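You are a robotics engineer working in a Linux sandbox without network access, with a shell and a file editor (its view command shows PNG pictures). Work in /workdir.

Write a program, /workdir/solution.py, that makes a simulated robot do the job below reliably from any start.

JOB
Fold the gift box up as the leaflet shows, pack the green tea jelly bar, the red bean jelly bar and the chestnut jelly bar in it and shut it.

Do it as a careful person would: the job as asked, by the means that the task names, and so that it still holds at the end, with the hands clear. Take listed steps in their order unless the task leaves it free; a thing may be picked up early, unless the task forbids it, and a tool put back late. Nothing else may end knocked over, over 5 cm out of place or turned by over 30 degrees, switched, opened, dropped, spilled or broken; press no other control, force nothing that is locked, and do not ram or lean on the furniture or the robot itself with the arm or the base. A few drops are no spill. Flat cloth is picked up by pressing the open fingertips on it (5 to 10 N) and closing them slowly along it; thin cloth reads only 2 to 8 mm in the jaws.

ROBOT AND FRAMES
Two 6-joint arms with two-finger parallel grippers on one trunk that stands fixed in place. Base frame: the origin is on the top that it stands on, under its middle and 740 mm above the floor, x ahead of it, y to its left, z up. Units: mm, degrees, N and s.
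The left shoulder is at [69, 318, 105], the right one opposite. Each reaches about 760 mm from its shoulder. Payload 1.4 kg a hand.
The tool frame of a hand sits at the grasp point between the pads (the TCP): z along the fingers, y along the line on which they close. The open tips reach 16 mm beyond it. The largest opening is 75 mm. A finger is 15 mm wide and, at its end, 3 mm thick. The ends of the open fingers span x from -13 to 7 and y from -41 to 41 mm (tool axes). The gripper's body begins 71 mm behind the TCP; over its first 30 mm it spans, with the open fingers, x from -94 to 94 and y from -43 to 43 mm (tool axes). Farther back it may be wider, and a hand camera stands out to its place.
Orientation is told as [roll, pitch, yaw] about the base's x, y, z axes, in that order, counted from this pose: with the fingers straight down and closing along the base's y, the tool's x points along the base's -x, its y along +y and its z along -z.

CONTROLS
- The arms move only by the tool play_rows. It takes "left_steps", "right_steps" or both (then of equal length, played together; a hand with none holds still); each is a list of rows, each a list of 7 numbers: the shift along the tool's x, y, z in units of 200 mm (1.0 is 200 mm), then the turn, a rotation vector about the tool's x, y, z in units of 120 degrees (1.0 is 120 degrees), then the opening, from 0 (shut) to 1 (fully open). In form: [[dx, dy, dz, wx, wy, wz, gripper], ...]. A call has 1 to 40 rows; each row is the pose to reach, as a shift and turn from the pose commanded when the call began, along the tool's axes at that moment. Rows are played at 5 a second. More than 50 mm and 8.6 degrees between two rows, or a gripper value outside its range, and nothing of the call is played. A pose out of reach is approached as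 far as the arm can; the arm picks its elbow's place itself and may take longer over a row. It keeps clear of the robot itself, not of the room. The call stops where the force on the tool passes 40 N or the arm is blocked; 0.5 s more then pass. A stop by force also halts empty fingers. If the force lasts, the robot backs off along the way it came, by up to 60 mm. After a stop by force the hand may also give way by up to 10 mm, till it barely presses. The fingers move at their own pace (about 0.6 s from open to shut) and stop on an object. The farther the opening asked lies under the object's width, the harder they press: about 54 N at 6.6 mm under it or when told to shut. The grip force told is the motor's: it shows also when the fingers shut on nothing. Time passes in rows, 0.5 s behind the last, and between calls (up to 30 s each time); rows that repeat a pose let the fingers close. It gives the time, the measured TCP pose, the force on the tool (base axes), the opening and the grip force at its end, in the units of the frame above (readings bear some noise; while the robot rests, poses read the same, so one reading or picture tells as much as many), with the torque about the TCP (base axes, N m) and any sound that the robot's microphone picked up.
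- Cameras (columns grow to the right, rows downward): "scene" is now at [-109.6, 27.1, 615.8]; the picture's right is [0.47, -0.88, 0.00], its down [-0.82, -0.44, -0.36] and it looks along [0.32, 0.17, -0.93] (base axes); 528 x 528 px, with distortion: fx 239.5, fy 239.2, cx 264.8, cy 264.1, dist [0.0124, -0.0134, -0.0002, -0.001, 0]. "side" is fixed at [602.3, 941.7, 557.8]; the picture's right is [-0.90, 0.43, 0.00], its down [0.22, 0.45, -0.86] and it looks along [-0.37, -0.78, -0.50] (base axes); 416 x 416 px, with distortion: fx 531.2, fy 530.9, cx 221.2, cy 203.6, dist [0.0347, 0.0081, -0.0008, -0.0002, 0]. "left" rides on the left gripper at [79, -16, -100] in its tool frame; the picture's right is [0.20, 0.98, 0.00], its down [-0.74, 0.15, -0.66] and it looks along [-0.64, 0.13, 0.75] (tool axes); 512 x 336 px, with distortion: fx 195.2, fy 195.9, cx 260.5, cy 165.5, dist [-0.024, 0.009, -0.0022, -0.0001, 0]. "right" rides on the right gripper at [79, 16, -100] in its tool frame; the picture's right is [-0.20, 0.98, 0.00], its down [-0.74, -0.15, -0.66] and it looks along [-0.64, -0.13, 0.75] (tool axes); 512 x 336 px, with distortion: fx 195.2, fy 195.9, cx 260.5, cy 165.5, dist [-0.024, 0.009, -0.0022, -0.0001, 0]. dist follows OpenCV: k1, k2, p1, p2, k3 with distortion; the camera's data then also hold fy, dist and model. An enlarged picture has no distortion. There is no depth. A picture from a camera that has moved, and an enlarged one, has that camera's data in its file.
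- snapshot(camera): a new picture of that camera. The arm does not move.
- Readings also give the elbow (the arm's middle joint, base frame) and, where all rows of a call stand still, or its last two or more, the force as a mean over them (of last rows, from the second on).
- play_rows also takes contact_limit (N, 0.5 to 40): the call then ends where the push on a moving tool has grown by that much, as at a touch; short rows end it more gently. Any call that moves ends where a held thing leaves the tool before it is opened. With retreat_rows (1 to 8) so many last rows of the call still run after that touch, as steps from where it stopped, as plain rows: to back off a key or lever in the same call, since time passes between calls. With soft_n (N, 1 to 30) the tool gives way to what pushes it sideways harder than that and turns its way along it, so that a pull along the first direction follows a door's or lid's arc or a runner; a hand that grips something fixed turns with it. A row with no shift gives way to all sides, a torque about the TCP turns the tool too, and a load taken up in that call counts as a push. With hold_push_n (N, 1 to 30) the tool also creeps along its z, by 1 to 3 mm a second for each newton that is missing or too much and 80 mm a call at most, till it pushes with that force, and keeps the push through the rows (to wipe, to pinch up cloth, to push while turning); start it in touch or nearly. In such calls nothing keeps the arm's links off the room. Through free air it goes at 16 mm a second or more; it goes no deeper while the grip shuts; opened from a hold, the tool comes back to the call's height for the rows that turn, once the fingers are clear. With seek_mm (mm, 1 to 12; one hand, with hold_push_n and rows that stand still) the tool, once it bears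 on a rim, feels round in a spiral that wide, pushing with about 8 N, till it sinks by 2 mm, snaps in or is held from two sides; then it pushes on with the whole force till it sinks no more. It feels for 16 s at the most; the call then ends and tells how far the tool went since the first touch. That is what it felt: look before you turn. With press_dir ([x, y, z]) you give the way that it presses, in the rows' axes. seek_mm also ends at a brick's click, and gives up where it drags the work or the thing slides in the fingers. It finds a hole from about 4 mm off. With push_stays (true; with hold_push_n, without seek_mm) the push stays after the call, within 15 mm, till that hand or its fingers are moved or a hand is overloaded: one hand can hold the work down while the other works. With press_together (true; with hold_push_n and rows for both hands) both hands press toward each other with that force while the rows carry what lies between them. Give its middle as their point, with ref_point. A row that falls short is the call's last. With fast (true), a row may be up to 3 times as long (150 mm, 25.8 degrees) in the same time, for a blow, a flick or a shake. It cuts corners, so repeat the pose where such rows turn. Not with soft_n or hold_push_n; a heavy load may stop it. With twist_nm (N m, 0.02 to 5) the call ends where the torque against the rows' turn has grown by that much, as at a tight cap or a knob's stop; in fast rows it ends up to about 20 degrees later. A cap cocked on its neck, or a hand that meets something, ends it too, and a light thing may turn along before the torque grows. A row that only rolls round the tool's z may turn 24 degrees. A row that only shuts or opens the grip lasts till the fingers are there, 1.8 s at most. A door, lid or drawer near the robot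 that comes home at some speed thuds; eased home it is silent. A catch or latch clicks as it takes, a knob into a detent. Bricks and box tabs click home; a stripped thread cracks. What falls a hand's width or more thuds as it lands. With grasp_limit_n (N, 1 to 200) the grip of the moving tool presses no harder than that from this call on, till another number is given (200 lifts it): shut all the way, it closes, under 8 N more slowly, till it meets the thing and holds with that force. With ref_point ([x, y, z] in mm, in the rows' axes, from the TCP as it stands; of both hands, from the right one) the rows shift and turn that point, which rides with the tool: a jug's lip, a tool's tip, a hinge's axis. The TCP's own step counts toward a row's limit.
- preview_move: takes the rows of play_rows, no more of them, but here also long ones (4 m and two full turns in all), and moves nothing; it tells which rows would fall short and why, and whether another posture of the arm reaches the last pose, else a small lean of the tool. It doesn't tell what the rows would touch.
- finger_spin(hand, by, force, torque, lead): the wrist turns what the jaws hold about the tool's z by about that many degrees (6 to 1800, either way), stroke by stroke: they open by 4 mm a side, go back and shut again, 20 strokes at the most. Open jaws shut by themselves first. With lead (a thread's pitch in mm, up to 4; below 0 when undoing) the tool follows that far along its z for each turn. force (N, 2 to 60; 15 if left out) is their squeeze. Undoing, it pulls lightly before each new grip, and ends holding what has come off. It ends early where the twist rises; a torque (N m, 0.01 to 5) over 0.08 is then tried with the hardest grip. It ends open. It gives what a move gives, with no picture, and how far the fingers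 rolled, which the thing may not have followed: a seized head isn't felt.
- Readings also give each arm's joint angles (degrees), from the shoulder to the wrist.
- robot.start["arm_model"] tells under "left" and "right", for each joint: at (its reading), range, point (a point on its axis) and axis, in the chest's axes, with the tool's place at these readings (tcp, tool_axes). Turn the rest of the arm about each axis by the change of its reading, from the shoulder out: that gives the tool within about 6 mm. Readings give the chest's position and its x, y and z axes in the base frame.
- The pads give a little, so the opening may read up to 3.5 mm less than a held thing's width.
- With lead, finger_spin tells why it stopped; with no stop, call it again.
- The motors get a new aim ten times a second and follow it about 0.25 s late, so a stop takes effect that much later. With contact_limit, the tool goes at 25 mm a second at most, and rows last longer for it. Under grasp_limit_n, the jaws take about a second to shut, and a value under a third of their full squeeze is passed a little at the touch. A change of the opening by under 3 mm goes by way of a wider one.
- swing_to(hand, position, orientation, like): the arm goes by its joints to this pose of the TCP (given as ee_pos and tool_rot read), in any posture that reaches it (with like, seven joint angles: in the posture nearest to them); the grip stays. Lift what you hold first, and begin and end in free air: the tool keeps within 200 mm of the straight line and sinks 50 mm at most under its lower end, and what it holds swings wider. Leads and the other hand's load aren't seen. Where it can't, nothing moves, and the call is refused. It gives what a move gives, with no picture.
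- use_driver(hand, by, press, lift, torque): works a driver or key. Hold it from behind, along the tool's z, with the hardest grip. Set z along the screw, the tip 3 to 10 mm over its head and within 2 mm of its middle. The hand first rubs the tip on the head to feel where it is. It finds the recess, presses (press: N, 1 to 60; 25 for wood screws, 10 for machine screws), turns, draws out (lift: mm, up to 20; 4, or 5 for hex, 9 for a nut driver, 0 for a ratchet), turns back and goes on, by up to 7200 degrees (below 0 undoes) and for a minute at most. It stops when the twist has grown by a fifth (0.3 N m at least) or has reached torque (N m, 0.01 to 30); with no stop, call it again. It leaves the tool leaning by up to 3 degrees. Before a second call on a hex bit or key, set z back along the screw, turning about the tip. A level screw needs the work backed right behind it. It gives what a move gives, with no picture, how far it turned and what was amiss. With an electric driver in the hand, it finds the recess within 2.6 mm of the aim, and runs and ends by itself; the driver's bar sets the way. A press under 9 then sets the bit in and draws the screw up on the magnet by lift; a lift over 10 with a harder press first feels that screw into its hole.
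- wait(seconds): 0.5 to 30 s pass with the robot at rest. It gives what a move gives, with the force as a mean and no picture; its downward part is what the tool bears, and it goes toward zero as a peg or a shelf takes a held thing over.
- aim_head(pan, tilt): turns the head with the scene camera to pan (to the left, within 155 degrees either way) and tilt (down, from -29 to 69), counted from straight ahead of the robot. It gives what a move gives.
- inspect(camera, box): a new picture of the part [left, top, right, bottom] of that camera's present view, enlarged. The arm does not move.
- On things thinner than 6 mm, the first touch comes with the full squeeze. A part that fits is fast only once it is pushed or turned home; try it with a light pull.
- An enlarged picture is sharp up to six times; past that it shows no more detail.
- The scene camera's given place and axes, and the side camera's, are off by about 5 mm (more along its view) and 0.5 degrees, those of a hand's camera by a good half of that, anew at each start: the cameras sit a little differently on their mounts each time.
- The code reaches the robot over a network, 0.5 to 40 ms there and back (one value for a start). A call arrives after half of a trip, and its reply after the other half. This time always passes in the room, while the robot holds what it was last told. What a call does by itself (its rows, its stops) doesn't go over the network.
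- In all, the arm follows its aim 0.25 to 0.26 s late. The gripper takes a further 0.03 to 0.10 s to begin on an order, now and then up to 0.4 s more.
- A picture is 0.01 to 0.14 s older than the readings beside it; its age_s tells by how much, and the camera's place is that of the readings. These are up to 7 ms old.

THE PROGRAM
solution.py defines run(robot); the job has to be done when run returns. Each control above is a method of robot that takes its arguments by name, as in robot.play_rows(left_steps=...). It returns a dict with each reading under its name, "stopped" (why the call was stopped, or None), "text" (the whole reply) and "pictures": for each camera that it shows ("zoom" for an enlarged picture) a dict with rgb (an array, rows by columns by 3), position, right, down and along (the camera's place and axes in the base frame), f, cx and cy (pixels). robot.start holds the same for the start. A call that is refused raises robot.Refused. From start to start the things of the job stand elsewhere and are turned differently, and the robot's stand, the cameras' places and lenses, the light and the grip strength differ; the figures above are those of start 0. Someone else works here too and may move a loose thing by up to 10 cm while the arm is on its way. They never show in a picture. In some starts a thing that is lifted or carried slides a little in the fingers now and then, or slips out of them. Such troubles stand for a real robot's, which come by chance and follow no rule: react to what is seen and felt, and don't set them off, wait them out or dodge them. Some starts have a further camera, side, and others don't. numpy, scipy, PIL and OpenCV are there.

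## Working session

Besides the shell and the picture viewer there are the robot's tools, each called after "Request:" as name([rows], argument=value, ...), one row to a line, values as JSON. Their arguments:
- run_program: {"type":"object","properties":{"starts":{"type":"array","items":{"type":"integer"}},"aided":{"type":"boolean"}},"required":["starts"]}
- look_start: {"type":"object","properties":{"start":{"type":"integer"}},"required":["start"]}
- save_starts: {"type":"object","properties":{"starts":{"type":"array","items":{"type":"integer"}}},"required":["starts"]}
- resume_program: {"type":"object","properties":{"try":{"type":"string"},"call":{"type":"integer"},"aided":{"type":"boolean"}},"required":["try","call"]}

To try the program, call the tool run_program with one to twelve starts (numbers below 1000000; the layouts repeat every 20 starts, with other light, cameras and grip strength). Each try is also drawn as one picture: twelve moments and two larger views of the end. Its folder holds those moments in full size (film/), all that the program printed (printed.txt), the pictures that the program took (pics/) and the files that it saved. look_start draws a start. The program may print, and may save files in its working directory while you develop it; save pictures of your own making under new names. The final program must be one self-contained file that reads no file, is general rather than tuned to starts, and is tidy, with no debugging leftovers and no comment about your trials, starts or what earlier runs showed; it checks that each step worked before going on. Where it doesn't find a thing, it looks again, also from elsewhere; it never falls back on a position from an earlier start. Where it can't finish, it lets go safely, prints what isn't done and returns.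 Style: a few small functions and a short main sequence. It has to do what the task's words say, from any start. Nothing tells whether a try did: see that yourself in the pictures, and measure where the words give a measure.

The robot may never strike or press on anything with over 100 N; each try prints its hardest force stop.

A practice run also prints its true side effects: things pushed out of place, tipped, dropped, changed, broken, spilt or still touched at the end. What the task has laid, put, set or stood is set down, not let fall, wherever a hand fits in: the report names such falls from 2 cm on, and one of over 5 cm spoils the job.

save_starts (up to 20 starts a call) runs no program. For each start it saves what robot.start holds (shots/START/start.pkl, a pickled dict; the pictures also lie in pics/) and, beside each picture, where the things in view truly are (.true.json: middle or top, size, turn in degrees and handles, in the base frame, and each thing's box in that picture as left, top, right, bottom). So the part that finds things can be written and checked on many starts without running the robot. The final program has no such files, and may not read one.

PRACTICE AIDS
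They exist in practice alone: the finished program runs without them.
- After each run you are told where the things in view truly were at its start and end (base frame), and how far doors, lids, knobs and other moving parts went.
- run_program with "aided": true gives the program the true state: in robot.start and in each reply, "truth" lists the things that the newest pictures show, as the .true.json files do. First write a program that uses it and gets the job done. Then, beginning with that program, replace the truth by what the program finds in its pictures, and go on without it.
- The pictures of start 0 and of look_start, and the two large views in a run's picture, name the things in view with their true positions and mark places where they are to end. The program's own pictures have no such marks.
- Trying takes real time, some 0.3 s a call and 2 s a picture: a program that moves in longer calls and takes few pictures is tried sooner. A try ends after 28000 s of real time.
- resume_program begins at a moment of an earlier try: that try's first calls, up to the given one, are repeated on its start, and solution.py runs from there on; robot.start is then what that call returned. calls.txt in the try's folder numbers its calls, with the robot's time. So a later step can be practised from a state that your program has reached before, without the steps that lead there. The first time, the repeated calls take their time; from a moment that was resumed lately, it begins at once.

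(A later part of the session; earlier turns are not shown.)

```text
truly, at the end (base frame, mm): gift box middle [261.0, -43.0, 1.0], turned -90.0 degrees; green tea jelly bar middle [268.0, -89.0, 11.0], turned 2.0 degrees; gift box inside top [265.0, -43.0, 2.0], turned -90.0 degrees; red bean jelly bar middle [272.0, -51.0, 11.0], turned 5.0 degrees; chestnut jelly bar middle [269.0, -9.0, 11.0], turned 1.0 degrees; gift box right wall top middle [261.0, -137.0, 53.0], turned to 87.9 degrees (shut 90.0, open 0.0); gift box right back ear middle [292.0, -137.0, 25.0], turned to 89.5 degrees (shut 90.0, open 0.0); gift box right outer wall middle [261.0, -139.0, 27.0], turned to 89.5 degrees (shut 90.0, open 0.0); gift box right inner wall middle [261.0, -134.0, 28.0], turned to 91.2 degrees (shut 90.0, open 0.0); gift box right lid wing middle [259.0, -129.0, 33.0], turned to 93.9 degrees (shut 90.0, open 0.0); gift box right front ear middle [229.0, -137.0, 26.0], turned to 89.5 degrees (shut 90.0, open 0.0); gift box left wall top middle [262.0, 51.0, 53.0], turned to 88.4 degrees (shut 90.0, open 0.0); gift box left outer wall middle [262.0, 53.0, 27.0], turned to 89.5 degrees (shut 90.0, open 0.0); gift box left back ear middle [293.0, 50.0, 25.0], turned to 89.5 degrees (shut 90.0, open 0.0); gift box lid middle [261.0, -43.0, 52.0], turned to 90.3 degrees (shut 90.0, open 0.0); gift box left inner wall middle [262.0, 48.0, 28.0], turned to 90.8 degrees (shut 90.0, open 0.0)
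truly, parts that move: gift box right inner wall turns from 90 (shut) to 0 (open) degrees: 0 at the start, 0 to 104.1 on the way, 91.2 at the end; gift box right wall top turns from 90 (shut) to 0 (open) degrees: 0 at the start, 0 to 101.2 on the way, 87.9 at the end; gift box right front ear turns from 90 (shut) to 0 (open) degrees: -0 at the start, -13.9 to 152.7 on the way, 89.5 at the end; gift box right outer wall turns from 90 (shut) to 0 (open) degrees: 0 at the start, 0 to 90.5 on the way, 89.5 at the end; gift box right back ear turns from 90 (shut) to 0 (open) degrees: 0 at the start, -23.9 to 146.3 on the way, 89.5 at the end; gift box left front ear turns from 90 (shut) to 0 (open) degrees: -0 at the start, -13.9 to 148.7 on the way, 89.5 at the end; gift box front wall turns from 90 (shut) to 0 (open) degrees: 0 at the start, 0 to 144.4 on the way, 89.5 at the end; gift box right lid wing turns from 90 (shut) to 0 (open) degrees: 0 at the start, 0 to 172 on the way, 93.9 at the end

0@2 (205,60,158) -0 -1 1 (205,60,158) -1 -1 1
1@48 (205,60,158) -1 -1 1
2@52 (275,45,155) -0 -1 1 (285,44,154) -0 -1 1 (282,46,153) 88 -1 1 =88
3@87 (241,2,-68) 87 -0 0 (241,1,-1) 86 0 0 (241,1,-1) 86 0 -1
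4@109 (241,1,-1) 86 91 2 =91
5@122 (267,-1,-0) 87 74 3 =86 =88
6@141 (267,-1,0) 87 77 0 =89 =88
7@159 (267,-3,1) 90 89 2 =90 =90 =90
8@184 !#194 stopped in row 2 (left hand): the held thing left the tool; the comman
 !#195 stopped in row 3 (left hand): the held thing left the tool; the comman
 (270,-1,0) 90 89 1 =90 =90 =90
9@208 (270,-1,0) 89 89 1
10@212 (270,-1,0) 89 89 1
11@238 (270,-4,1) 89 88 2
12@258 (270,-4,1) 89 88 2
13@284 (270,-4,1) 89 88 2
14@288 (272,-4,1) 90 89 -0 =95
15@302 (268,0,-1) 90 89 -2 =95
16@317 (261,-40,-0) 89 84 -15 =71 =-15
17@333 (261,-40,-0) 89 89 3 (262,-40,-0) 96 85 97 =97
18@353 (261,-40,-0) 91 91 91 =91The box is folded, packed and shut.

start 73: the program ran to its end; ended at 860 s after 356 calls; force stops 0; side effects: none; picture: runs/085_start73/film.png
truly, at the start (base frame, mm): gift box middle [209.0, 112.0, 1.0], turned 79.0 degrees; green tea jelly bar middle [222.0, 386.0, 13.0], turned 10.0 degrees; gift box inside top [205.0, 113.0, 2.0], turned 79.0 degrees; red bean jelly bar middle [213.0, 457.0, 13.0], turned 3.0 degrees; chestnut jelly bar middle [203.0, 529.0, 13.0], turned 9.0 degrees; sweets tray middle [213.0, 457.0, 6.0], turned 7.0 degrees; gift box left front ear middle [266.0, -19.0, 1.0], turned to -0.0 degrees (shut 90.0, open 0.0); gift box left inner wall middle [176.0, -63.0, 1.0], turned to 0.0 degrees (shut 90.0, open 0.0); gift box left wall top middle [181.0, -36.0, 1.0], turned to 0.0 degrees (shut 90.0, open 0.0); gift box right inner wall middle [243.0, 287.0, 1.0], turned to 0.0 degrees (shut 90.0, open 0.0); gift box left outer wall middle [186.0, -8.0, 1.0], turned to -0.0 degrees (shut 90.0, open 0.0); gift box right wall top middle [238.0, 259.0, 1.0], turned to 0.0 degrees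 (shut 90.0, open 0.0); gift box right back ear middle [152.0, 243.0, 1.0], turned to 0.0 degrees (shut 90.0, open 0.0); gift box right lid wing middle [67.0, 248.0, 1.0], turned to 0.0 degrees (shut 90.0, open 0.0); gift box right outer wall middle [232.0, 232.0, 1.0], turned to 0.0 degrees (shut 90.0, open 0.0); gift box front wall middle [289.0, 96.0, 1.0], turned to 0.0 degrees (shut 90.0, open 0.0)
truly, at the end (base frame, mm): gift box middle [256.0, -40.0, 1.0], turned -93.0 degrees; green tea jelly bar middle [262.0, -84.0, 11.0], turned -4.0 degrees; gift box inside top [260.0, -40.0, 2.0], turned -93.0 degrees; red bean jelly bar middle [261.0, -41.0, 11.0], turned -4.0 degrees; chestnut jelly bar middle [261.0, 1.0, 11.0], turned -3.0 degrees; gift box right wall top middle [251.0, -133.0, 53.0], turned to 88.7 degrees (shut 90.0, open 0.0); gift box right back ear middle [282.0, -135.0, 25.0], turned to 89.5 degrees (shut 90.0, open 0.0); gift box right outer wall middle [251.0, -136.0, 27.0], turned to 89.5 degrees (shut 90.0, open 0.0); gift box right inner wall middle [251.0, -130.0, 28.0], turned to 90.5 degrees (shut 90.0, open 0.0); gift box right lid wing middle [250.0, -125.0, 34.0], turned to 94.7 degrees (shut 90.0, open 0.0); gift box right front ear middle [219.0, -131.0, 26.0], turned to 89.5 degrees (shut 90.0, open 0.0); gift box left wall top middle [262.0, 54.0, 53.0], turned to 88.9 degrees (shut 90.0, open 0.0); gift box left outer wall middle [262.0, 56.0, 27.0], turned to 89.5 degrees (shut 90.0, open 0.0); gift box left back ear middle [293.0, 52.0, 25.0], turned to 89.5 degrees (shut 90.0, open 0.0); gift box left inner wall middle [262.0, 51.0, 28.0], turned to 90.3 degrees (shut 90.0, open 0.0); gift box left lid wing middle [260.0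, 46.0, 34.0], turned to 94.3 degrees (shut 90.0, open 0.0)
truly, parts that move: gift box left front ear turns from 90 (shut) to 0 (open) degrees: -0 at the start, -10.3 to 153.6 on the way, 89.5 at the end; gift box left inner wall turns from 90 (shut) to 0 (open) degrees: 0 at the start, 0 to 110.2 on the way, 90.3 at the end; gift box left wall top turns from 90 (shut) to 0 (open) degrees: 0 at the start, -0.7 to 102.9 on the way, 88.9 at the end; gift box right inner wall turns from 90 (shut) to 0 (open) degrees: 0 at the start, 0 to 106.7 on the way, 90.5 at the end; gift box left outer wall turns from 90 (shut) to 0 (open) degrees: -0 at the start, -0.5 to 90.5 on the way, 89.5 at the end; gift box right wall top turns from 90 (shut) to 0 (open) degrees: 0 at the start, 0 to 100.9 on the way, 88.7 at the end; gift box right back ear turns from 90 (shut) to 0 (open) degrees: 0 at the start, -26.9 to 146.2 on the way, 89.5 at the end; gift box right lid wing turns from 90 (shut) to 0 (open) degrees: 0 at the start, 0 to 172 on the way, 94.7 at the end

0@2 (199,115,169) -0 -1 1 (199,115,169) -1 -1 1
1@48 (199,115,169) -1 -1 1
2@52 (259,55,165) -0 -1 0 (256,56,164) 87 -1 -0 =87
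3@73 (228,5,-68) 87 0 -1 (229,3,-1) 85 0 -0 (229,3,-1) 85 0 -1
4@95 (228,2,-1) 84 91 3 =91
5@108 (261,-0,-0) 86 75 1 =90 =86
6@127 (260,-0,-0) 87 80 -0 =92 =86
7@145 (258,-1,0) 90 90 2 =90 =90 =90
8@170 (257,-1,0) 90 90 2 =90 =90 =90
9@192 (257,-1,0) 90 90 2
10@196 (257,-1,0) 90 90 -0
11@231 (258,-1,0) 90 90 -0
12@251 (258,-1,0) 89 89 1
13@280 (258,-1,0) 89 89 1
14@284 (256,-0,1) 91 90 -2 =96
15@298 (255,-1,0) 90 86 1 =96
16@312 (249,-36,1) 91 86 -18 =74 =-18
17@328 (248,-35,0) 90 89 6 (248,-34,0) 91 87 92 =92
18@348 (245,-35,-4) 92 90 91 =91The box is folded, packed and shut.

start 74: the program ran to its end; ended at 866 s after 371 calls; force stops 0; side effects: none; picture: runs/085_start74/film.png
truly, at the start (base frame, mm): gift box middle [190.0, 88.0, 1.0], turned 64.0 degrees; green tea jelly bar middle [184.0, 541.0, 13.0], turned 121.0 degrees; gift box inside top [186.0, 90.0, 2.0], turned 64.0 degrees; red bean jelly bar middle [121.0, 507.0, 13.0], turned 114.0 degrees; chestnut jelly bar middle [57.0, 474.0, 13.0], turned 120.0 degrees; gift box right inner wall middle [269.0, 247.0, 1.0], turned to 0.0 degrees (shut 90.0, open 0.0); gift box right wall top middle [256.0, 222.0, 1.0], turned to 0.0 degrees (shut 90.0, open 0.0); gift box right front ear middle [314.0, 158.0, 1.0], turned to -0.0 degrees (shut 90.0, open 0.0); gift box right outer wall middle [244.0, 197.0, 1.0], turned to 0.0 degrees (shut 90.0, open 0.0); gift box right back ear middle [170.0, 229.0, 1.0], turned to 0.0 degrees (shut 90.0, open 0.0); gift box front wall middle [263.0, 51.0, 1.0], turned to 0.0 degrees (shut 90.0, open 0.0); gift box right lid wing middle [89.0, 257.0, 1.0], turned to 0.0 degrees (shut 90.0, open 0.0); gift box left front ear middle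 [210.0, -54.0, 1.0], turned to -0.0 degrees (shut 90.0, open 0.0); gift box back wall middle [116.0, 124.0, 1.0], turned to -0.0 degrees (shut 90.0, open 0.0); sweets tray middle [121.0, 507.0, 6.0], turned 118.0 degrees; gift box left inner wall middle [111.0, -72.0, 1.0], turned to 0.0 degrees (shut 90.0, open 0.0)
truly, at the end (base frame, mm): gift box middle [247.0, -33.0, 1.0], turned -88.0 degrees; green tea jelly bar middle [253.0, -78.0, 11.0], turned 3.0 degrees; gift box inside top [251.0, -32.0, 2.0], turned -88.0 degrees; red bean jelly bar middle [255.0, -43.0, 11.0], turned 6.0 degrees; chestnut jelly bar middle [259.0, -1.0, 11.0], turned 2.0 degrees; gift box right wall top middle [251.0, -126.0, 53.0], turned to 89.0 degrees (shut 90.0, open 0.0); gift box right back ear middle [282.0, -125.0, 26.0], turned to 89.5 degrees (shut 90.0, open 0.0); gift box right outer wall middle [251.0, -129.0, 27.0], turned to 89.5 degrees (shut 90.0, open 0.0); gift box right inner wall middle [250.0, -123.0, 28.0], turned to 90.2 degrees (shut 90.0, open 0.0); gift box right lid wing middle [250.0, -119.0, 34.0], turned to 93.8 degrees (shut 90.0, open 0.0); gift box right front ear middle [219.0, -127.0, 26.0], turned to 89.5 degrees (shut 90.0, open 0.0); gift box left wall top middle [243.0, 61.0, 53.0], turned to 89.0 degrees (shut 90.0, open 0.0); gift box left back ear middle [275.0, 62.0, 26.0], turned to 89.5 degrees (shut 90.0, open 0.0); gift box left outer wall middle [243.0, 63.0, 27.0], turned to 89.5 degrees (shut 90.0, open 0.0); gift box left inner wall middle [243.0, 58.0, 28.0], turned to 90.2 degrees (shut 90.0, open 0.0); gift box left lid wing middle [243.0, 53.0, 34.0], turned to 94.1 degrees (shut 90.0, open 0.0)
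truly, parts that move: gift box right inner wall turns from 90 (shut) to 0 (open) degrees: 0 at the start, 0 to 105.9 on the way, 90.2 at the end; gift box right wall top turns from 90 (shut) to 0 (open) degrees: 0 at the start, 0 to 103.2 on the way, 89 at the end; gift box right front ear turns from 90 (shut) to 0 (open) degrees: -0 at the start, -14.3 to 150.8 on the way, 89.5 at the end; gift box right outer wall turns from 90 (shut) to 0 (open) degrees: 0 at the start, 0 to 90.5 on the way, 89.5 at the end; gift box right back ear turns from 90 (shut) to 0 (open) degrees: 0 at the start, -23.4 to 145.3 on the way, 89.5 at the end; gift box front wall turns from 90 (shut) to 0 (open) degrees: 0 at the start, 0 to 144.6 on the way, 89.4 at the end; gift box right lid wing turns from 90 (shut) to 0 (open) degrees: 0 at the start, 0 to 172 on the way, 93.8 at the end; gift box left front ear turns from 90 (shut) to 0 (open) degrees: -0 at the start, -14.3 to 149.6 on the way, 89.5 at the end

0@2 (184,82,153) -0 -1 2 (184,82,153) -1 -1 2
1@48 (184,82,153) -1 -1 2
2@52 (274,45,150) 0 -1 1 (287,44,150) 0 -1 1 (285,45,149) 88 0 -0 =88
3@87 (231,5,-69) 88 1 -0 (236,1,-0) 87 0 -0 (236,1,-0) 87 0 -0
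4@109 (235,0,-1) 87 89 3 =89
5@122 (264,1,-0) 87 76 -0 =87 =88
6@141 (264,1,1) 88 76 -1 =90 =88
7@159 (263,3,1) 90 90 0 =89 =90 =90
8@188 !#198 stopped in row 2 (left hand): the held thing left the tool; the comman
 (264,1,2) 90 90 0 =90 =90 =90
9@211 (264,1,2) 90 89 0
10@215 (264,1,2) 90 89 -1
11@241 (263,-6,3) 90 89 -1
12@263 (264,-9,3) 91 89 -1
13@294 (264,-9,3) 91 89 -1
14@298 (259,-2,0) 89 86 2 =94
15@313 (262,-5,-2) 90 86 0 =96
16@327 (253,-38,1) 91 86 -19 =73 =-19
17@343 (252,-38,1) 89 88 4 (243,-37,2) 90 85 97 =97
18@363 (241,-37,2) 93 89 92 =92The box is folded, packed and shut.

start 75: the program ran to its end; ended at 872 s after 363 calls; force stops 0; side effects: none; picture: runs/085_start75/film.png
truly, at the start (base frame, mm): gift box middle [191.0, 112.0, 1.0], turned 107.0 degrees; green tea jelly bar middle [71.0, 489.0, 13.0], turned -77.0 degrees; gift box inside top [187.0, 111.0, 2.0], turned 107.0 degrees; red bean jelly bar middle [141.0, 501.0, 13.0], turned -84.0 degrees; chestnut jelly bar middle [212.0, 513.0, 13.0], turned -78.0 degrees; gift box right front ear middle [233.0, 249.0, 1.0], turned to -0.0 degrees (shut 90.0, open 0.0); gift box front wall middle [269.0, 136.0, 1.0], turned to 0.0 degrees (shut 90.0, open 0.0); gift box right outer wall middle [155.0, 229.0, 1.0], turned to 0.0 degrees (shut 90.0, open 0.0); gift box right wall top middle [147.0, 256.0, 1.0], turned to 0.0 degrees (shut 90.0, open 0.0); gift box right inner wall middle [139.0, 283.0, 1.0], turned to 0.0 degrees (shut 90.0, open 0.0); gift box left inner wall middle [244.0, -58.0, 1.0], turned to 0.0 degrees (shut 90.0, open 0.0); gift box left front ear middle [303.0, 24.0, 1.0], turned to -0.0 degrees (shut 90.0, open 0.0); gift box left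 wall top middle [236.0, -31.0, 1.0], turned to 0.0 degrees (shut 90.0, open 0.0); sweets tray middle [141.0, 501.0, 6.0], turned -80.0 degrees; gift box right back ear middle [80.0, 201.0, 1.0], turned to 0.0 degrees (shut 90.0, open 0.0); gift box left outer wall middle [227.0, -4.0, 1.0], turned to -0.0 degrees (shut 90.0, open 0.0)
truly, at the end (base frame, mm): gift box middle [263.0, -44.0, 1.0], turned -90.0 degrees; green tea jelly bar middle [273.0, -87.0, 11.0], turned 179.0 degrees; gift box inside top [267.0, -44.0, 2.0], turned -90.0 degrees; red bean jelly bar middle [268.0, -43.0, 11.0], turned 179.0 degrees; chestnut jelly bar middle [267.0, -1.0, 11.0], turned -177.0 degrees; gift box right wall top middle [264.0, -138.0, 53.0], turned to 89.3 degrees (shut 90.0, open 0.0); gift box right outer wall middle [264.0, -140.0, 27.0], turned to 89.5 degrees (shut 90.0, open 0.0); gift box right back ear middle [295.0, -137.0, 25.0], turned to 89.5 degrees (shut 90.0, open 0.0); gift box right inner wall middle [264.0, -135.0, 28.0], turned to 89.9 degrees (shut 90.0, open 0.0); gift box right lid wing middle [262.0, -130.0, 33.0], turned to 94.1 degrees (shut 90.0, open 0.0); gift box right front ear middle [232.0, -138.0, 26.0], turned to 89.5 degrees (shut 90.0, open 0.0); gift box left wall top middle [263.0, 50.0, 53.0], turned to 88.9 degrees (shut 90.0, open 0.0); gift box left outer wall middle [263.0, 52.0, 27.0], turned to 89.5 degrees (shut 90.0, open 0.0); gift box left back ear middle [294.0, 50.0, 25.0], turned to 89.5 degrees (shut 90.0, open 0.0); gift box left inner wall middle [263.0, 47.0, 28.0], turned to 90.3 degrees (shut 90.0, open 0.0); gift box left lid wing middle [262.0, 42.0, 33.0], turned to 94.0 degrees (shut 90.0, open 0.0)
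truly, parts that move: gift box right front ear turns from 90 (shut) to 0 (open) degrees: -0 at the start, -14.6 to 151.6 on the way, 89.5 at the end; gift box front wall turns from 90 (shut) to 0 (open) degrees: 0 at the start, 0 to 144.8 on the way, 89.7 at the end; gift box right outer wall turns from 90 (shut) to 0 (open) degrees: 0 at the start, 0 to 90.5 on the way, 89.5 at the end; gift box right wall top turns from 90 (shut) to 0 (open) degrees: 0 at the start, -0.1 to 100.9 on the way, 89.3 at the end; gift box right inner wall turns from 90 (shut) to 0 (open) degrees: 0 at the start, -0.1 to 106.3 on the way, 89.9 at the end; gift box left inner wall turns from 90 (shut) to 0 (open) degrees: 0 at the start, 0 to 103.1 on the way, 90.3 at the end; gift box left front ear turns from 90 (shut) to 0 (open) degrees: -0 at the start, -14.6 to 151.6 on the way, 89.5 at the end; gift box left wall top turns from 90 (shut) to 0 (open) degrees: 0 at the start, -0.7 to 102.6 on the way, 88.9 at the end

0@2 (198,119,-163) -1 -0 -1 (199,119,-163) -1 0 -2
1@48 (199,119,-163) -1 0 -2
2@52 (283,63,-163) -1 0 -1 (283,64,-162) 89 -0 0 =89
3@77 (249,4,-68) 87 -0 1 (247,1,-1) 87 -0 0 (247,1,-1) 87 -0 -0
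4@98 (246,1,-1) 86 91 2 =91
5@111 (278,-0,-0) 87 76 1 =89 =86
6@130 (279,-0,-0) 87 76 0 =89 =88
7@148 (279,2,-0) 91 90 1 =89 =90 =90
8@177 (278,3,-0) 90 90 0 =90 =90 =90
9@199 (278,3,-0) 91 89 1
10@203 (278,3,-0) 90 90 1
11@232 (278,-4,1) 90 89 1
12@252 (278,-12,2) 90 89 1
13@272 (278,-12,2) 90 89 1
14@276 (276,-4,-4) 89 92 7 =1Trying to fold the right wing: the right wing stands at 1 degrees
 (276,-3,-4) 90 92 0 =95
15@305 (276,-4,-5) 90 91 -3 =96
16@319 (270,-36,0) 90 85 -16 =71 =-16
17@335 (271,-36,0) 90 89 2 (272,-35,1) 97 86 95 =95
18@355 (271,-36,1) 90 92 90 =90The box is folded, packed and shut.

start 76: the program ran to its end; ended at 855 s after 352 calls; force stops 0; side effects: none; picture: runs/085_start76/film.png
truly, at the start (base frame, mm): gift box middle [207.0, 135.0, 1.0], turned 80.0 degrees; green tea jelly bar middle [205.0, 420.0, 13.0], turned -7.0 degrees; gift box inside top [203.0, 136.0, 2.0], turned 80.0 degrees; red bean jelly bar middle [218.0, 491.0, 13.0], turned -14.0 degrees; chestnut jelly bar middle [230.0, 562.0, 13.0], turned -8.0 degrees; sweets tray middle [218.0, 491.0, 6.0], turned -10.0 degrees; gift box right inner wall middle [238.0, 310.0, 1.0], turned to 0.0 degrees (shut 90.0, open 0.0); gift box left front ear middle [266.0, 5.0, 1.0], turned to -0.0 degrees (shut 90.0, open 0.0); gift box left inner wall middle [176.0, -40.0, 1.0], turned to 0.0 degrees (shut 90.0, open 0.0); gift box right lid wing middle [63.0, 269.0, 1.0], turned to 0.0 degrees (shut 90.0, open 0.0); gift box right back ear middle [149.0, 265.0, 1.0], turned to 0.0 degrees (shut 90.0, open 0.0); gift box right wall top middle [233.0, 283.0, 1.0], turned to 0.0 degrees (shut 90.0, open 0.0); gift box left wall top middle [181.0,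 -13.0, 1.0], turned to 0.0 degrees (shut 90.0, open 0.0); gift box right outer wall middle [228.0, 255.0, 1.0], turned to 0.0 degrees (shut 90.0, open 0.0); gift box left outer wall middle [186.0, 15.0, 1.0], turned to -0.0 degrees (shut 90.0, open 0.0); gift box right front ear middle [307.0, 237.0, 1.0], turned to -0.0 degrees (shut 90.0, open 0.0)
truly, at the end (base frame, mm): gift box middle [258.0, -37.0, 1.0], turned -90.0 degrees; green tea jelly bar middle [261.0, -81.0, 11.0], turned -1.0 degrees; gift box inside top [262.0, -37.0, 2.0], turned -90.0 degrees; red bean jelly bar middle [263.0, -38.0, 11.0], turned -1.0 degrees; chestnut jelly bar middle [266.0, 5.0, 11.0], turned -1.0 degrees; gift box right wall top middle [258.0, -130.0, 53.0], turned to 89.4 degrees (shut 90.0, open 0.0); gift box right outer wall middle [258.0, -133.0, 27.0], turned to 89.5 degrees (shut 90.0, open 0.0); gift box right back ear middle [289.0, -130.0, 25.0], turned to 89.5 degrees (shut 90.0, open 0.0); gift box right inner wall middle [258.0, -128.0, 28.0], turned to 89.8 degrees (shut 90.0, open 0.0); gift box right lid wing middle [256.0, -123.0, 35.0], turned to 93.8 degrees (shut 90.0, open 0.0); gift box right front ear middle [226.0, -130.0, 26.0], turned to 89.5 degrees (shut 90.0, open 0.0); gift box left wall top middle [259.0, 57.0, 53.0], turned to 89.4 degrees (shut 90.0, open 0.0); gift box left outer wall middle [259.0, 59.0, 27.0], turned to 89.5 degrees (shut 90.0, open 0.0); gift box left back ear middle [290.0, 57.0, 25.0], turned to 89.5 degrees (shut 90.0, open 0.0); gift box left inner wall middle [259.0, 54.0, 28.0], turned to 89.8 degrees (shut 90.0, open 0.0); gift box left lid wing middle [257.0, 50.0, 35.0], turned to 94.0 degrees (shut 90.0,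 open 0.0)
truly, parts that move: gift box right inner wall turns from 90 (shut) to 0 (open) degrees: 0 at the start, 0 to 106.7 on the way, 89.8 at the end; gift box left front ear turns from 90 (shut) to 0 (open) degrees: -0 at the start, -14.2 to 148.1 on the way, 89.5 at the end; gift box left inner wall turns from 90 (shut) to 0 (open) degrees: 0 at the start, 0 to 97.9 on the way, 89.8 at the end; gift box right lid wing turns from 90 (shut) to 0 (open) degrees: 0 at the start, 0 to 172 on the way, 93.8 at the end; gift box right back ear turns from 90 (shut) to 0 (open) degrees: 0 at the start, -23.9 to 147.2 on the way, 89.5 at the end; gift box right wall top turns from 90 (shut) to 0 (open) degrees: 0 at the start, 0 to 101.6 on the way, 89.4 at the end; gift box left wall top turns from 90 (shut) to 0 (open) degrees: 0 at the start, -0.9 to 103.3 on the way, 89.4 at the end; gift box right outer wall turns from 90 (shut) to 0 (open) degrees: 0 at the start, 0 to 90.5 on the way, 89.5 at the end

0@2 (221,134,170) -0 -1 1 (221,134,170) -0 -1 1
1@48 (221,134,170) -0 -1 1
2@52 (284,52,166) -0 -1 0 (284,52,166) 87 -1 0 =87
3@73 (256,5,-68) 87 -0 0 (256,-2,-0) 86 0 0 (256,-2,-0) 86 -0 0
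4@95 (255,-3,-0) 87 90 2 =90
5@108 (281,3,-0) 86 77 -1 =86 =91
6@127 (280,3,-0) 87 77 -1 =89 =87
7@145 (282,6,-0) 89 91 0 =90 =90 =90
8@170 (282,5,-1) 90 91 0 =90 =90 =90
9@196 (282,5,-1) 90 91 0
10@200 (282,5,-1) 89 92 -1
11@226 (282,5,-1) 88 92 -1
12@246 (282,5,-1) 89 92 -1
13@275 (282,5,-1) 89 92 -1
14@279 (282,5,-0) 89 91 -3 =95
15@293 (283,4,-1) 89 87 -1 =95
16@307 (273,-37,-0) 89 85 -18 =74 =-18
17@324 (273,-37,-0) 89 87 5 (273,-37,-1) 90 85 96 =96
18@344 (272,-37,-1) 92 92 89 =89The box is folded, packed and shut.

start 77: the program ran to its end; ended at 866 s after 357 calls; force stops 0; side effects: none; picture: runs/085_start77/film.png
truly, at the start (base frame, mm): gift box middle [204.0, 113.0, 1.0], turned 92.0 degrees; green tea jelly bar middle [214.0, 406.0, 13.0], turned 10.0 degrees; gift box inside top [200.0, 113.0, 2.0], turned 92.0 degrees; red bean jelly bar middle [206.0, 477.0, 13.0], turned 3.0 degrees; chestnut jelly bar middle [198.0, 549.0, 13.0], turned 9.0 degrees; sweets tray middle [206.0, 477.0, 6.0], turned 7.0 degrees; gift box left inner wall middle [210.0, -65.0, 1.0], turned to 0.0 degrees (shut 90.0, open 0.0); gift box left front ear middle [288.0, -2.0, 1.0], turned to -0.0 degrees (shut 90.0, open 0.0); gift box left wall top middle [209.0, -37.0, 1.0], turned to 0.0 degrees (shut 90.0, open 0.0); gift box right inner wall middle [198.0, 291.0, 1.0], turned to 0.0 degrees (shut 90.0, open 0.0); gift box left outer wall middle [208.0, -9.0, 1.0], turned to -0.0 degrees (shut 90.0, open 0.0); gift box right wall top middle [199.0, 264.0, 1.0], turned to 0.0 degrees (shut 90.0, open 0.0); lotus root dish middle [70.0, 467.0, -245.0], turned -48.0 degrees; gift box right outer wall middle [200.0, 235.0, 1.0], turned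 to 0.0 degrees (shut 90.0, open 0.0); gift box left back ear middle [127.0, -7.0, 1.0], turned to 0.0 degrees (shut 90.0, open 0.0); gift box right front ear middle [280.0, 234.0, 1.0], turned to -0.0 degrees (shut 90.0, open 0.0)
truly, at the end (base frame, mm): gift box middle [248.0, -41.0, 1.0], turned -90.0 degrees; green tea jelly bar middle [260.0, -82.0, 11.0], turned 0.0 degrees; gift box inside top [252.0, -41.0, 2.0], turned -90.0 degrees; red bean jelly bar middle [255.0, -36.0, 11.0], turned 0.0 degrees; chestnut jelly bar middle [255.0, 10.0, 11.0], turned 0.0 degrees; gift box right wall top middle [248.0, -135.0, 53.0], turned to 88.6 degrees (shut 90.0, open 0.0); gift box right back ear middle [280.0, -135.0, 26.0], turned to 89.5 degrees (shut 90.0, open 0.0); gift box right outer wall middle [248.0, -137.0, 27.0], turned to 89.5 degrees (shut 90.0, open 0.0); gift box right inner wall middle [248.0, -132.0, 28.0], turned to 90.6 degrees (shut 90.0, open 0.0); gift box right lid wing middle [247.0, -127.0, 35.0], turned to 94.3 degrees (shut 90.0, open 0.0); gift box right front ear middle [216.0, -135.0, 26.0], turned to 89.5 degrees (shut 90.0, open 0.0); gift box left wall top middle [248.0, 53.0, 53.0], turned to 88.8 degrees (shut 90.0, open 0.0); gift box left back ear middle [279.0, 53.0, 26.0], turned to 89.5 degrees (shut 90.0, open 0.0); gift box left outer wall middle [248.0, 55.0, 27.0], turned to 89.5 degrees (shut 90.0, open 0.0); gift box lid middle [249.0, -41.0, 54.0], turned to 88.6 degrees (shut 90.0, open 0.0); gift box left inner wall middle [248.0, 50.0, 28.0], turned to 90.4 degrees (shut 90.0, open 0.0)
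truly, parts that move: gift box left inner wall turns from 90 (shut) to 0 (open) degrees: 0 at the start, 0 to 104.9 on the way, 90.4 at the end; gift box left front ear turns from 90 (shut) to 0 (open) degrees: -0 at the start, -11.9 to 148.3 on the way, 89.5 at the end; gift box left wall top turns from 90 (shut) to 0 (open) degrees: 0 at the start, -0.7 to 100.7 on the way, 88.8 at the end; gift box right inner wall turns from 90 (shut) to 0 (open) degrees: 0 at the start, -0.1 to 100.8 on the way, 90.6 at the end; gift box left outer wall turns from 90 (shut) to 0 (open) degrees: -0 at the start, -0.7 to 90.5 on the way, 89.5 at the end; gift box right wall top turns from 90 (shut) to 0 (open) degrees: 0 at the start, -0.1 to 99.8 on the way, 88.6 at the end; gift box right outer wall turns from 90 (shut) to 0 (open) degrees: 0 at the start, 0 to 90.5 on the way, 89.5 at the end; gift box left back ear turns from 90 (shut) to 0 (open) degrees: 0 at the start, -23.5 to 148.4 on the way, 89.5 at the end

0@2 (206,115,-178) -1 -1 1 (206,115,-178) -1 -1 1
1@48 (206,115,-178) -1 -2 2
2@52 (267,60,-178) -0 -1 -0 (265,60,-177) 87 -0 -0 =87
3@73 (241,2,-68) 87 -0 0 (242,2,-1) 86 -0 -0 (242,2,-1) 86 0 -1
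4@95 (242,1,-1) 86 90 2 =90
5@108 (271,-1,-1) 86 78 0 =87 =87
6@127 (271,-1,-0) 86 78 -0 =91 =88
7@145 !#158 stopped in row 2 (right hand): the held thing left the tool; the comma
 (271,-1,-0) 90 89 1 =89 =90 =90
8@171 (270,-1,-0) 90 89 0 =90 =90 =90
9@193 (270,-1,-0) 90 89 -0
10@197 (270,-1,-0) 89 90 -1
11@232 (270,-1,-0) 90 89 -0
12@252 (270,-0,-1) 89 89 -0
13@281 (270,-0,-1) 89 88 1
14@285 (269,1,-0) 89 90 -3 =98
15@299 (272,-2,-3) 90 86 -0 =96
16@313 (263,-39,-0) 90 85 -16 =73 =-16
17@329 (259,-39,-0) 90 88 3 (251,-39,0) 90 86 94 =94
18@349 (250,-39,0) 92 91 89 =89The box is folded, packed and shut.

start 78: the program ran to its end; ended at 869 s after 369 calls; force stops 0; side effects: none; picture: runs/085_start78/film.png
truly, at the start (base frame, mm): gift box middle [179.0, 59.0, 1.0], turned 63.0 degrees; green tea jelly bar middle [177.0, 435.0, 13.0], turned 5.0 degrees; gift box inside top [175.0, 61.0, 2.0], turned 63.0 degrees; red bean jelly bar middle [175.0, 507.0, 13.0], turned -2.0 degrees; chestnut jelly bar middle [172.0, 578.0, 13.0], turned 4.0 degrees; gift box right inner wall middle [260.0, 218.0, 1.0], turned to 0.0 degrees (shut 90.0, open 0.0); gift box right wall top middle [247.0, 193.0, 1.0], turned to 0.0 degrees (shut 90.0, open 0.0); gift box right front ear middle [304.0, 127.0, 1.0], turned to -0.0 degrees (shut 90.0, open 0.0); gift box right outer wall middle [234.0, 168.0, 1.0], turned to 0.0 degrees (shut 90.0, open 0.0); gift box right back ear middle [161.0, 201.0, 1.0], turned to 0.0 degrees (shut 90.0, open 0.0); gift box left front ear middle [197.0, -82.0, 1.0], turned to -0.0 degrees (shut 90.0, open 0.0); sweets tray middle [175.0, 507.0, 6.0], turned 2.0 degrees; gift box front wall middle [252.0, 22.0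, 1.0], turned to 0.0 degrees (shut 90.0, open 0.0); gift box right lid wing middle [80.0, 229.0, 1.0], turned to 0.0 degrees (shut 90.0, open 0.0); gift box back wall middle [106.0, 96.0, 1.0], turned to -0.0 degrees (shut 90.0, open 0.0); gift box left inner wall middle [98.0, -100.0, 1.0], turned to 0.0 degrees (shut 90.0, open 0.0)
truly, at the end (base frame, mm): gift box middle [255.0, -39.0, 1.0], turned -92.0 degrees; green tea jelly bar middle [266.0, -82.0, 11.0], turned -2.0 degrees; red bean jelly bar middle [266.0, -40.0, 11.0], turned -4.0 degrees; chestnut jelly bar middle [266.0, 2.0, 11.0], turned -2.0 degrees; gift box right wall top middle [251.0, -133.0, 53.0], turned to 88.9 degrees (shut 90.0, open 0.0); gift box right back ear middle [283.0, -134.0, 26.0], turned to 89.5 degrees (shut 90.0, open 0.0); gift box right outer wall middle [251.0, -135.0, 27.0], turned to 89.5 degrees (shut 90.0, open 0.0); gift box right inner wall middle [252.0, -130.0, 28.0], turned to 90.3 degrees (shut 90.0, open 0.0); gift box right lid wing middle [251.0, -125.0, 35.0], turned to 94.0 degrees (shut 90.0, open 0.0); gift box right front ear middle [220.0, -131.0, 26.0], turned to 89.5 degrees (shut 90.0, open 0.0); gift box left wall top middle [259.0, 55.0, 53.0], turned to 88.4 degrees (shut 90.0, open 0.0); gift box left outer wall middle [259.0, 57.0, 27.0], turned to 89.5 degrees (shut 90.0, open 0.0); gift box left back ear middle [291.0, 53.0, 26.0], turned to 89.5 degrees (shut 90.0, open 0.0); gift box lid middle [257.0, -39.0, 54.0], turned to 89.4 degrees (shut 90.0, open 0.0); gift box left inner wall middle [259.0, 52.0, 28.0], turned to 90.8 degrees (shut 90.0, open 0.0); gift box left lid wing middle [258.0, 47.0, 35.0], turned to 94.2 degrees (shut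 90.0, open 0.0)
truly, parts that move: gift box right inner wall turns from 90 (shut) to 0 (open) degrees: 0 at the start, 0 to 101.6 on the way, 90.3 at the end; gift box right wall top turns from 90 (shut) to 0 (open) degrees: 0 at the start, 0 to 100.9 on the way, 88.9 at the end; gift box right front ear turns from 90 (shut) to 0 (open) degrees: -0 at the start, -11.4 to 151.4 on the way, 89.5 at the end; gift box right outer wall turns from 90 (shut) to 0 (open) degrees: 0 at the start, 0 to 90.5 on the way, 89.5 at the end; gift box right back ear turns from 90 (shut) to 0 (open) degrees: 0 at the start, -26.8 to 146.4 on the way, 89.5 at the end; gift box left front ear turns from 90 (shut) to 0 (open) degrees: -0 at the start, -11.4 to 150.5 on the way, 89.5 at the end; gift box front wall turns from 90 (shut) to 0 (open) degrees: 0 at the start, 0 to 143.2 on the way, 89.9 at the end; gift box right lid wing turns from 90 (shut) to 0 (open) degrees: 0 at the start, 0 to 172 on the way, 94 at the end

0@2 (179,60,153) -0 -1 2 (179,60,153) -0 -1 2
1@48 (179,60,153) -0 -1 2
2@52 (281,43,150) 0 -1 1 (293,41,150) 0 -1 1 (291,41,148) 87 -1 0 =87
3@87 (239,6,-68) 87 -0 0 (240,2,-0) 86 0 -0 (240,2,-0) 86 1 -1
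4@109 (239,2,-1) 86 91 2 =91
5@122 (270,2,-0) 86 79 0 =91 =89
6@141 (269,2,0) 86 77 -0 =89 =86
7@159 !#172 stopped in row 2 (right hand): the held thing left the tool; the comma
 (270,2,0) 90 90 1 =89 =90 =90
8@185 !#195 stopped in row 2 (left hand): the held thing left the tool; the comman
 (270,2,-0) 90 90 1 =90 =90 =90
9@208 (270,2,-0) 90 90 1
10@212 (270,2,-0) 90 90 1
11@247 (270,2,-0) 90 90 1
12@267 (270,2,-0) 90 90 1
13@293 (270,2,-0) 90 90 1
14@297 (270,3,0) 90 90 -2 =95
15@311 (269,2,-1) 90 86 -1 =95
16@325 (260,-38,-0) 90 85 -18 =74 =-18
17@341 (259,-38,-1) 90 88 3 (258,-38,-1) 91 85 95 =95
18@361 (256,-38,-2) 93 90 90 =90The box is folded, packed and shut.

start 79: the program ran to its end; ended at 580 s after 240 calls; force stops 0; side effects: gift tray was pushed out of place; picture: runs/085_start79/film.png
truly, at the start (base frame, mm): gift box middle [151.0, -131.0, 1.0], turned 104.0 degrees; green tea jelly bar middle [192.0, 168.0, 13.0], turned 97.0 degrees; gift box inside top [147.0, -132.0, 2.0], turned 104.0 degrees; red bean jelly bar middle [120.0, 162.0, 13.0], turned 90.0 degrees; chestnut jelly bar middle [49.0, 157.0, 13.0], turned 96.0 degrees; gift box left front ear middle [257.0, -227.0, 1.0], turned to -0.0 degrees (shut 90.0, open 0.0); gift box left inner wall middle [194.0, -304.0, 1.0], turned to 0.0 degrees (shut 90.0, open 0.0); gift box left wall top middle [187.0, -277.0, 1.0], turned to 0.0 degrees (shut 90.0, open 0.0); gift box left outer wall middle [180.0, -250.0, 1.0], turned to -0.0 degrees (shut 90.0, open 0.0); gift box front wall middle [230.0, -112.0, 1.0], turned to 0.0 degrees (shut 90.0, open 0.0); gift box left back ear middle [101.0, -265.0, 1.0], turned to 0.0 degrees (shut 90.0, open 0.0); sweets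 tray middle [120.0, 162.0, 6.0], turned 94.0 degrees; gift box right front ear middle [201.0, 2.0, 1.0], turned to -0.0 degrees (shut 90.0, open 0.0); gift box back wall middle [71.0, -151.0, 1.0], turned to -0.0 degrees (shut 90.0, open 0.0); gift box left lid wing middle [16.0, -275.0, 1.0], turned to 0.0 degrees (shut 90.0, open 0.0); gift box right inner wall middle [108.0, 41.0, 1.0], turned to 0.0 degrees (shut 90.0, open 0.0)
truly, at the end (base frame, mm): gift box middle [250.0, -8.0, 1.0], turned -82.0 degrees; green tea jelly bar middle [-11.0, 159.0, 13.0], turned 97.0 degrees; gift box inside top [253.0, -8.0, 2.0], turned -82.0 degrees; red bean jelly bar middle [-82.0, 153.0, 13.0], turned 90.0 degrees; chestnut jelly bar middle [-154.0, 148.0, 13.0], turned 96.0 degrees; gift box left lid wing middle [292.0, 106.0, 110.0], turned to 0.1 degrees (shut 90.0, open 0.0); gift box right lid wing middle [323.0, -105.0, 110.0], turned to 0.2 degrees (shut 90.0, open 0.0); gift box left inner wall middle [223.0, 168.0, 2.0], turned to 0.4 degrees (shut 90.0, open 0.0); gift box right wall top middle [263.0, -101.0, 53.0], turned to 91.9 degrees (shut 90.0, open 0.0); gift box left wall top middle [227.0, 140.0, 2.0], turned to 0.1 degrees (shut 90.0, open 0.0); gift box left back ear middle [268.0, 89.0, 26.0], turned to 89.7 degrees (shut 90.0, open 0.0); gift box right outer wall middle [264.0, -103.0, 27.0], turned to 89.5 degrees (shut 90.0, open 0.0); gift box right back ear middle [295.0, -96.0, 26.0], turned to 89.5 degrees (shut 90.0, open 0.0); gift box right inner wall middle [263.0, -99.0, 27.0], turned to 88.4 degrees (shut 90.0, open 0.0); gift box left outer wall middle [232.0, 112.0, 1.0], turned to 0.7 degrees (shut 90.0, open 0.0); gift box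 right front ear middle [232.0, -105.0, 26.0], turned to 89.5 degrees (shut 90.0, open 0.0)
truly, parts that move: gift box left front ear turns from 90 (shut) to 0 (open) degrees: -0 at the start, -13.9 to 148.6 on the way, 66.1 at the end; gift box left inner wall turns from 90 (shut) to 0 (open) degrees: 0 at the start, 0 to 0.8 on the way, 0.4 at the end; gift box left wall top turns from 90 (shut) to 0 (open) degrees: 0 at the start, -0.6 to 0.1 on the way, 0.1 at the end; gift box left outer wall turns from 90 (shut) to 0 (open) degrees: -0 at the start, -0.6 to 8.7 on the way, 0.7 at the end; gift box front wall turns from 90 (shut) to 0 (open) degrees: 0 at the start, 0 to 144.4 on the way, 88.9 at the end; gift box left back ear turns from 90 (shut) to 0 (open) degrees: 0 at the start, -27.6 to 151.3 on the way, 89.7 at the end; gift box right front ear turns from 90 (shut) to 0 (open) degrees: -0 at the start, -13.9 to 156.2 on the way, 89.5 at the end; gift box back wall turns from 90 (shut) to 0 (open) degrees: -0 at the start, -0.2 to 151.8 on the way, 88.4 at the end

0@2 (144,-123,-166) -0 -1 1 (144,-123,-166) -1 -1 2
1@48 (144,-124,-166) -1 -1 2
2@63 (218,-57,-167) 0 -0 0 (218,-57,-167) 87 0 -0 =87
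3@84 (227,1,-68) 87 0 -0 (187,-0,-1) 86 -0 0 (187,-0,-1) 86 -0 -0
4@105 (186,-1,-1) 85 90 3 =90
5@118 (234,1,-9) 87 75 0 =87 =89
6@137 (239,-0,9) 88 79 -1 =92 =85
7@156 !#169 stopped in row 2 (right hand): the held thing left the tool; the comma
 (239,0,9) 90 89 1 =91 =52 =52Trying to lock the right side: the right rim stands at 52 degrees; the right lining stands at 52 degrees
 (241,0,8) 90 90 0 =92 =52 =52Trying to lock the right side: the tabs do not click; the right rim stands at 52 degrees; the right lining stands at 52 degrees
 (241,1,9) 90 90 -0 =90 =90 =90Trying to lock the right side: the tabs do not click
Giving up (it has failed three times). Not done: lock the right side, lock the left side, fetch the tray, pack the green tea bar, pack the red bean bar, pack the chestnut bar, put the tray back, fold the right wing, fold the left wing, fold the tuck, shut the lid, square the box up
```

```bash
cd /workdir && for d in runs/084_start6*; do echo -n "${d: -2}: "; grep -E '^(7|8|9|10)@|^ \(' $d/printed.txt | grep -oE '\([0-9-]+,[0-9-]+,[0-9-]+\)' | tail -4 | tr '\n' ' '; echo; done; sed -n '203,255p' runs/085_start75/calls.txt | awk '{printf "%s %s %s; ", $1,$2,$4}'; ls runs/085_start75/pics | grep png | sed -n '62,90p' | tr '\n' ' '; cat viz.py
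```

```text
60: (273,-1,-0) (273,-2,-0) (273,-2,-0) (273,-2,-0) 
61: (268,2,-0) (268,2,-0) (269,-0,0) (269,-1,0) 
62: (271,1,-1) (271,1,-1) (271,1,-1) (271,1,-1) 
63: (266,-1,-1) (266,-1,-1) (266,-1,-1) (266,-1,-1) 
64: (280,-1,-1) (280,-1,-1) (280,-1,-1) (280,-1,-1) 
65: (264,-0,-2) (264,-0,-2) (264,-0,-2) (264,-0,-2) 
66: (277,2,1) (277,2,1) (278,-0,2) (278,-1,2) 
67: (269,1,-1) (269,1,-1) (269,1,-1) (269,1,-1) 
68: (269,4,-1) (269,4,-1) (269,4,-1) (268,4,-1) 
69: (263,-1,0) (263,-1,0) (263,-1,0) (263,-1,0) 
203 488.1 inspect; 204 494.3 play_rows; 205 494.3 snapshot; 206 501.0 play_rows; 207 501.0 snapshot; 208 504.0 play_rows; 209 507.9 play_rows; 210 509.1 play_rows; 211 513.2 play_rows; 212 514.6 play_rows; 213 516.3 play_rows; 214 517.6 play_rows; 215 518.7 play_rows; 216 521.0 play_rows; 217 521.0 snapshot; 218 523.9 play_rows; 219 527.9 play_rows; 220 529.0 play_rows; 221 530.8 play_rows; 222 533.1 play_rows; 223 534.1 play_rows; 224 536.7 play_rows; 225 538.2 play_rows; 226 539.4 play_rows; 227 541.5 play_rows; 228 541.5 snapshot; 229 546.9 play_rows; 230 546.9 snapshot; 231 546.9 snapshot; 232 547.0 inspect; 233 552.9 play_rows; 234 552.9 snapshot; 235 559.0 play_rows; 236 559.0 snapshot; 237 561.8 play_rows; 238 565.7 play_rows; 239 566.9 play_rows; 240 571.0 play_rows; 241 572.7 play_rows; 242 574.8 play_rows; 243 575.7 play_rows; 244 577.8 play_rows; 245 579.4 play_rows; 246 580.6 play_rows; 247 582.7 play_rows; 248 582.7 snapshot; 249 587.8 play_rows; 250 587.8 snapshot; 251 587.9 snapshot; 252 587.9 inspect; 253 594.1 play_rows; 254 594.2 snapshot; 255 600.3 play_rows; 255_left.png 266_left.png 269_left.png 270_right.png 271_zoom.png 273_left.png 275_left.png 288_left.png 290_left.png 291_right.png 292_zoom.png 294_left.png 296_left.png 309_left.png 311_left.png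 312_right.png 313_zoom.png 315_left.png 316_right.png 317_zoom.png 331_left.png 332_right.png 333_zoom.png 346_left.png 347_right.png 348_zoom.png 361_left.png 362_right.png 363_zoom.png import numpy as np, json, cv2, sys, glob
from PIL import Image
def load(p):
    c=json.load(open(p.replace('.png','.json'))); c['rgb']=np.array(Image.open(p).convert('RGB')); return c
def project(c,P):
    P=np.asarray(P,float)-np.array(c['position'])
    x=P@np.array(c['right']); y=P@np.array(c['down']); z=P@np.array(c['along'])
    x=x/z;y=y/z
    if 'dist' in c:
        k1,k2,p1,p2,k3=c['dist']; r=x*x+y*y; k=1+k1*r+k2*r*r+k3*r**3
        x,y=x*k+2*p1*x*y+p2*(r+2*x*x),y*k+p1*(r+2*y*y)+2*p2*x*y
    return np.stack([c['f']*x+c['cx'],c.get('fy',c['f'])*y+c['cy']],-1)
def tile(paths,out,cols=3,h=528):
    ims=[np.array(Image.open(p).convert('RGB')) if isinstance(p,str) else p for p in paths]
    ims=[cv2.resize(i,(int(i.shape[1]*h/i.shape[0]),h),interpolation=cv2.INTER_AREA if i.shape[0]>h else cv2.INTER_CUBIC) for i in ims]
    for i,p in zip(ims,paths):
        if isinstance(p,str): cv2.putText(i,p.split('/')[-1][:-4],(4,16),0,0.5,(255,255,0),1)
    rows=[np.hstack(ims[i:i+cols]) for i in range(0,len(ims),cols)]
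    W=max(r.shape[1] for r in rows)
    Image.fromarray(np.vstack([np.pad(r,((0,0),(0,W-r.shape[1]),(0,0))) for r in rows])).save(out)
if __name__=='__main__':
    d=sorted(glob.glob('runs/*'))[-1] if sys.argv[1]=='last' else glob.glob('runs/'+sys.argv[1]+'*')[0]
    cols=int(sys.argv[2]); h=int(sys.argv[3])
    ps=[p for p in sorted(glob.glob(d+'/pics/*.png')) if '/000_' not in p]
    if len(sys.argv)>4: ps=eval('ps['+sys.argv[4]+']')
    print(d,len(ps)); tile(ps,'tmp/a.png',cols,h)
def overlay(c,polys,k=2,col=(255,0,255)):
    im=cv2.resize(c['rgb'],None,fx=k,fy=k,interpolation=cv2.INTER_CUBIC)
    for P in polys:
        Q=np.vstack([np.linspace(P[i],P[(i+1)%len(P)],6) for i in range(len(P))])
        if (((Q-c['position'])@np.array(c['along']))<10).any(): continue
        cv2.polylines(im,[np.int32((project(c,Q)*k+(k-1)/2)*16)],True,col,1,cv2.LINE_AA,4)
    return im
```

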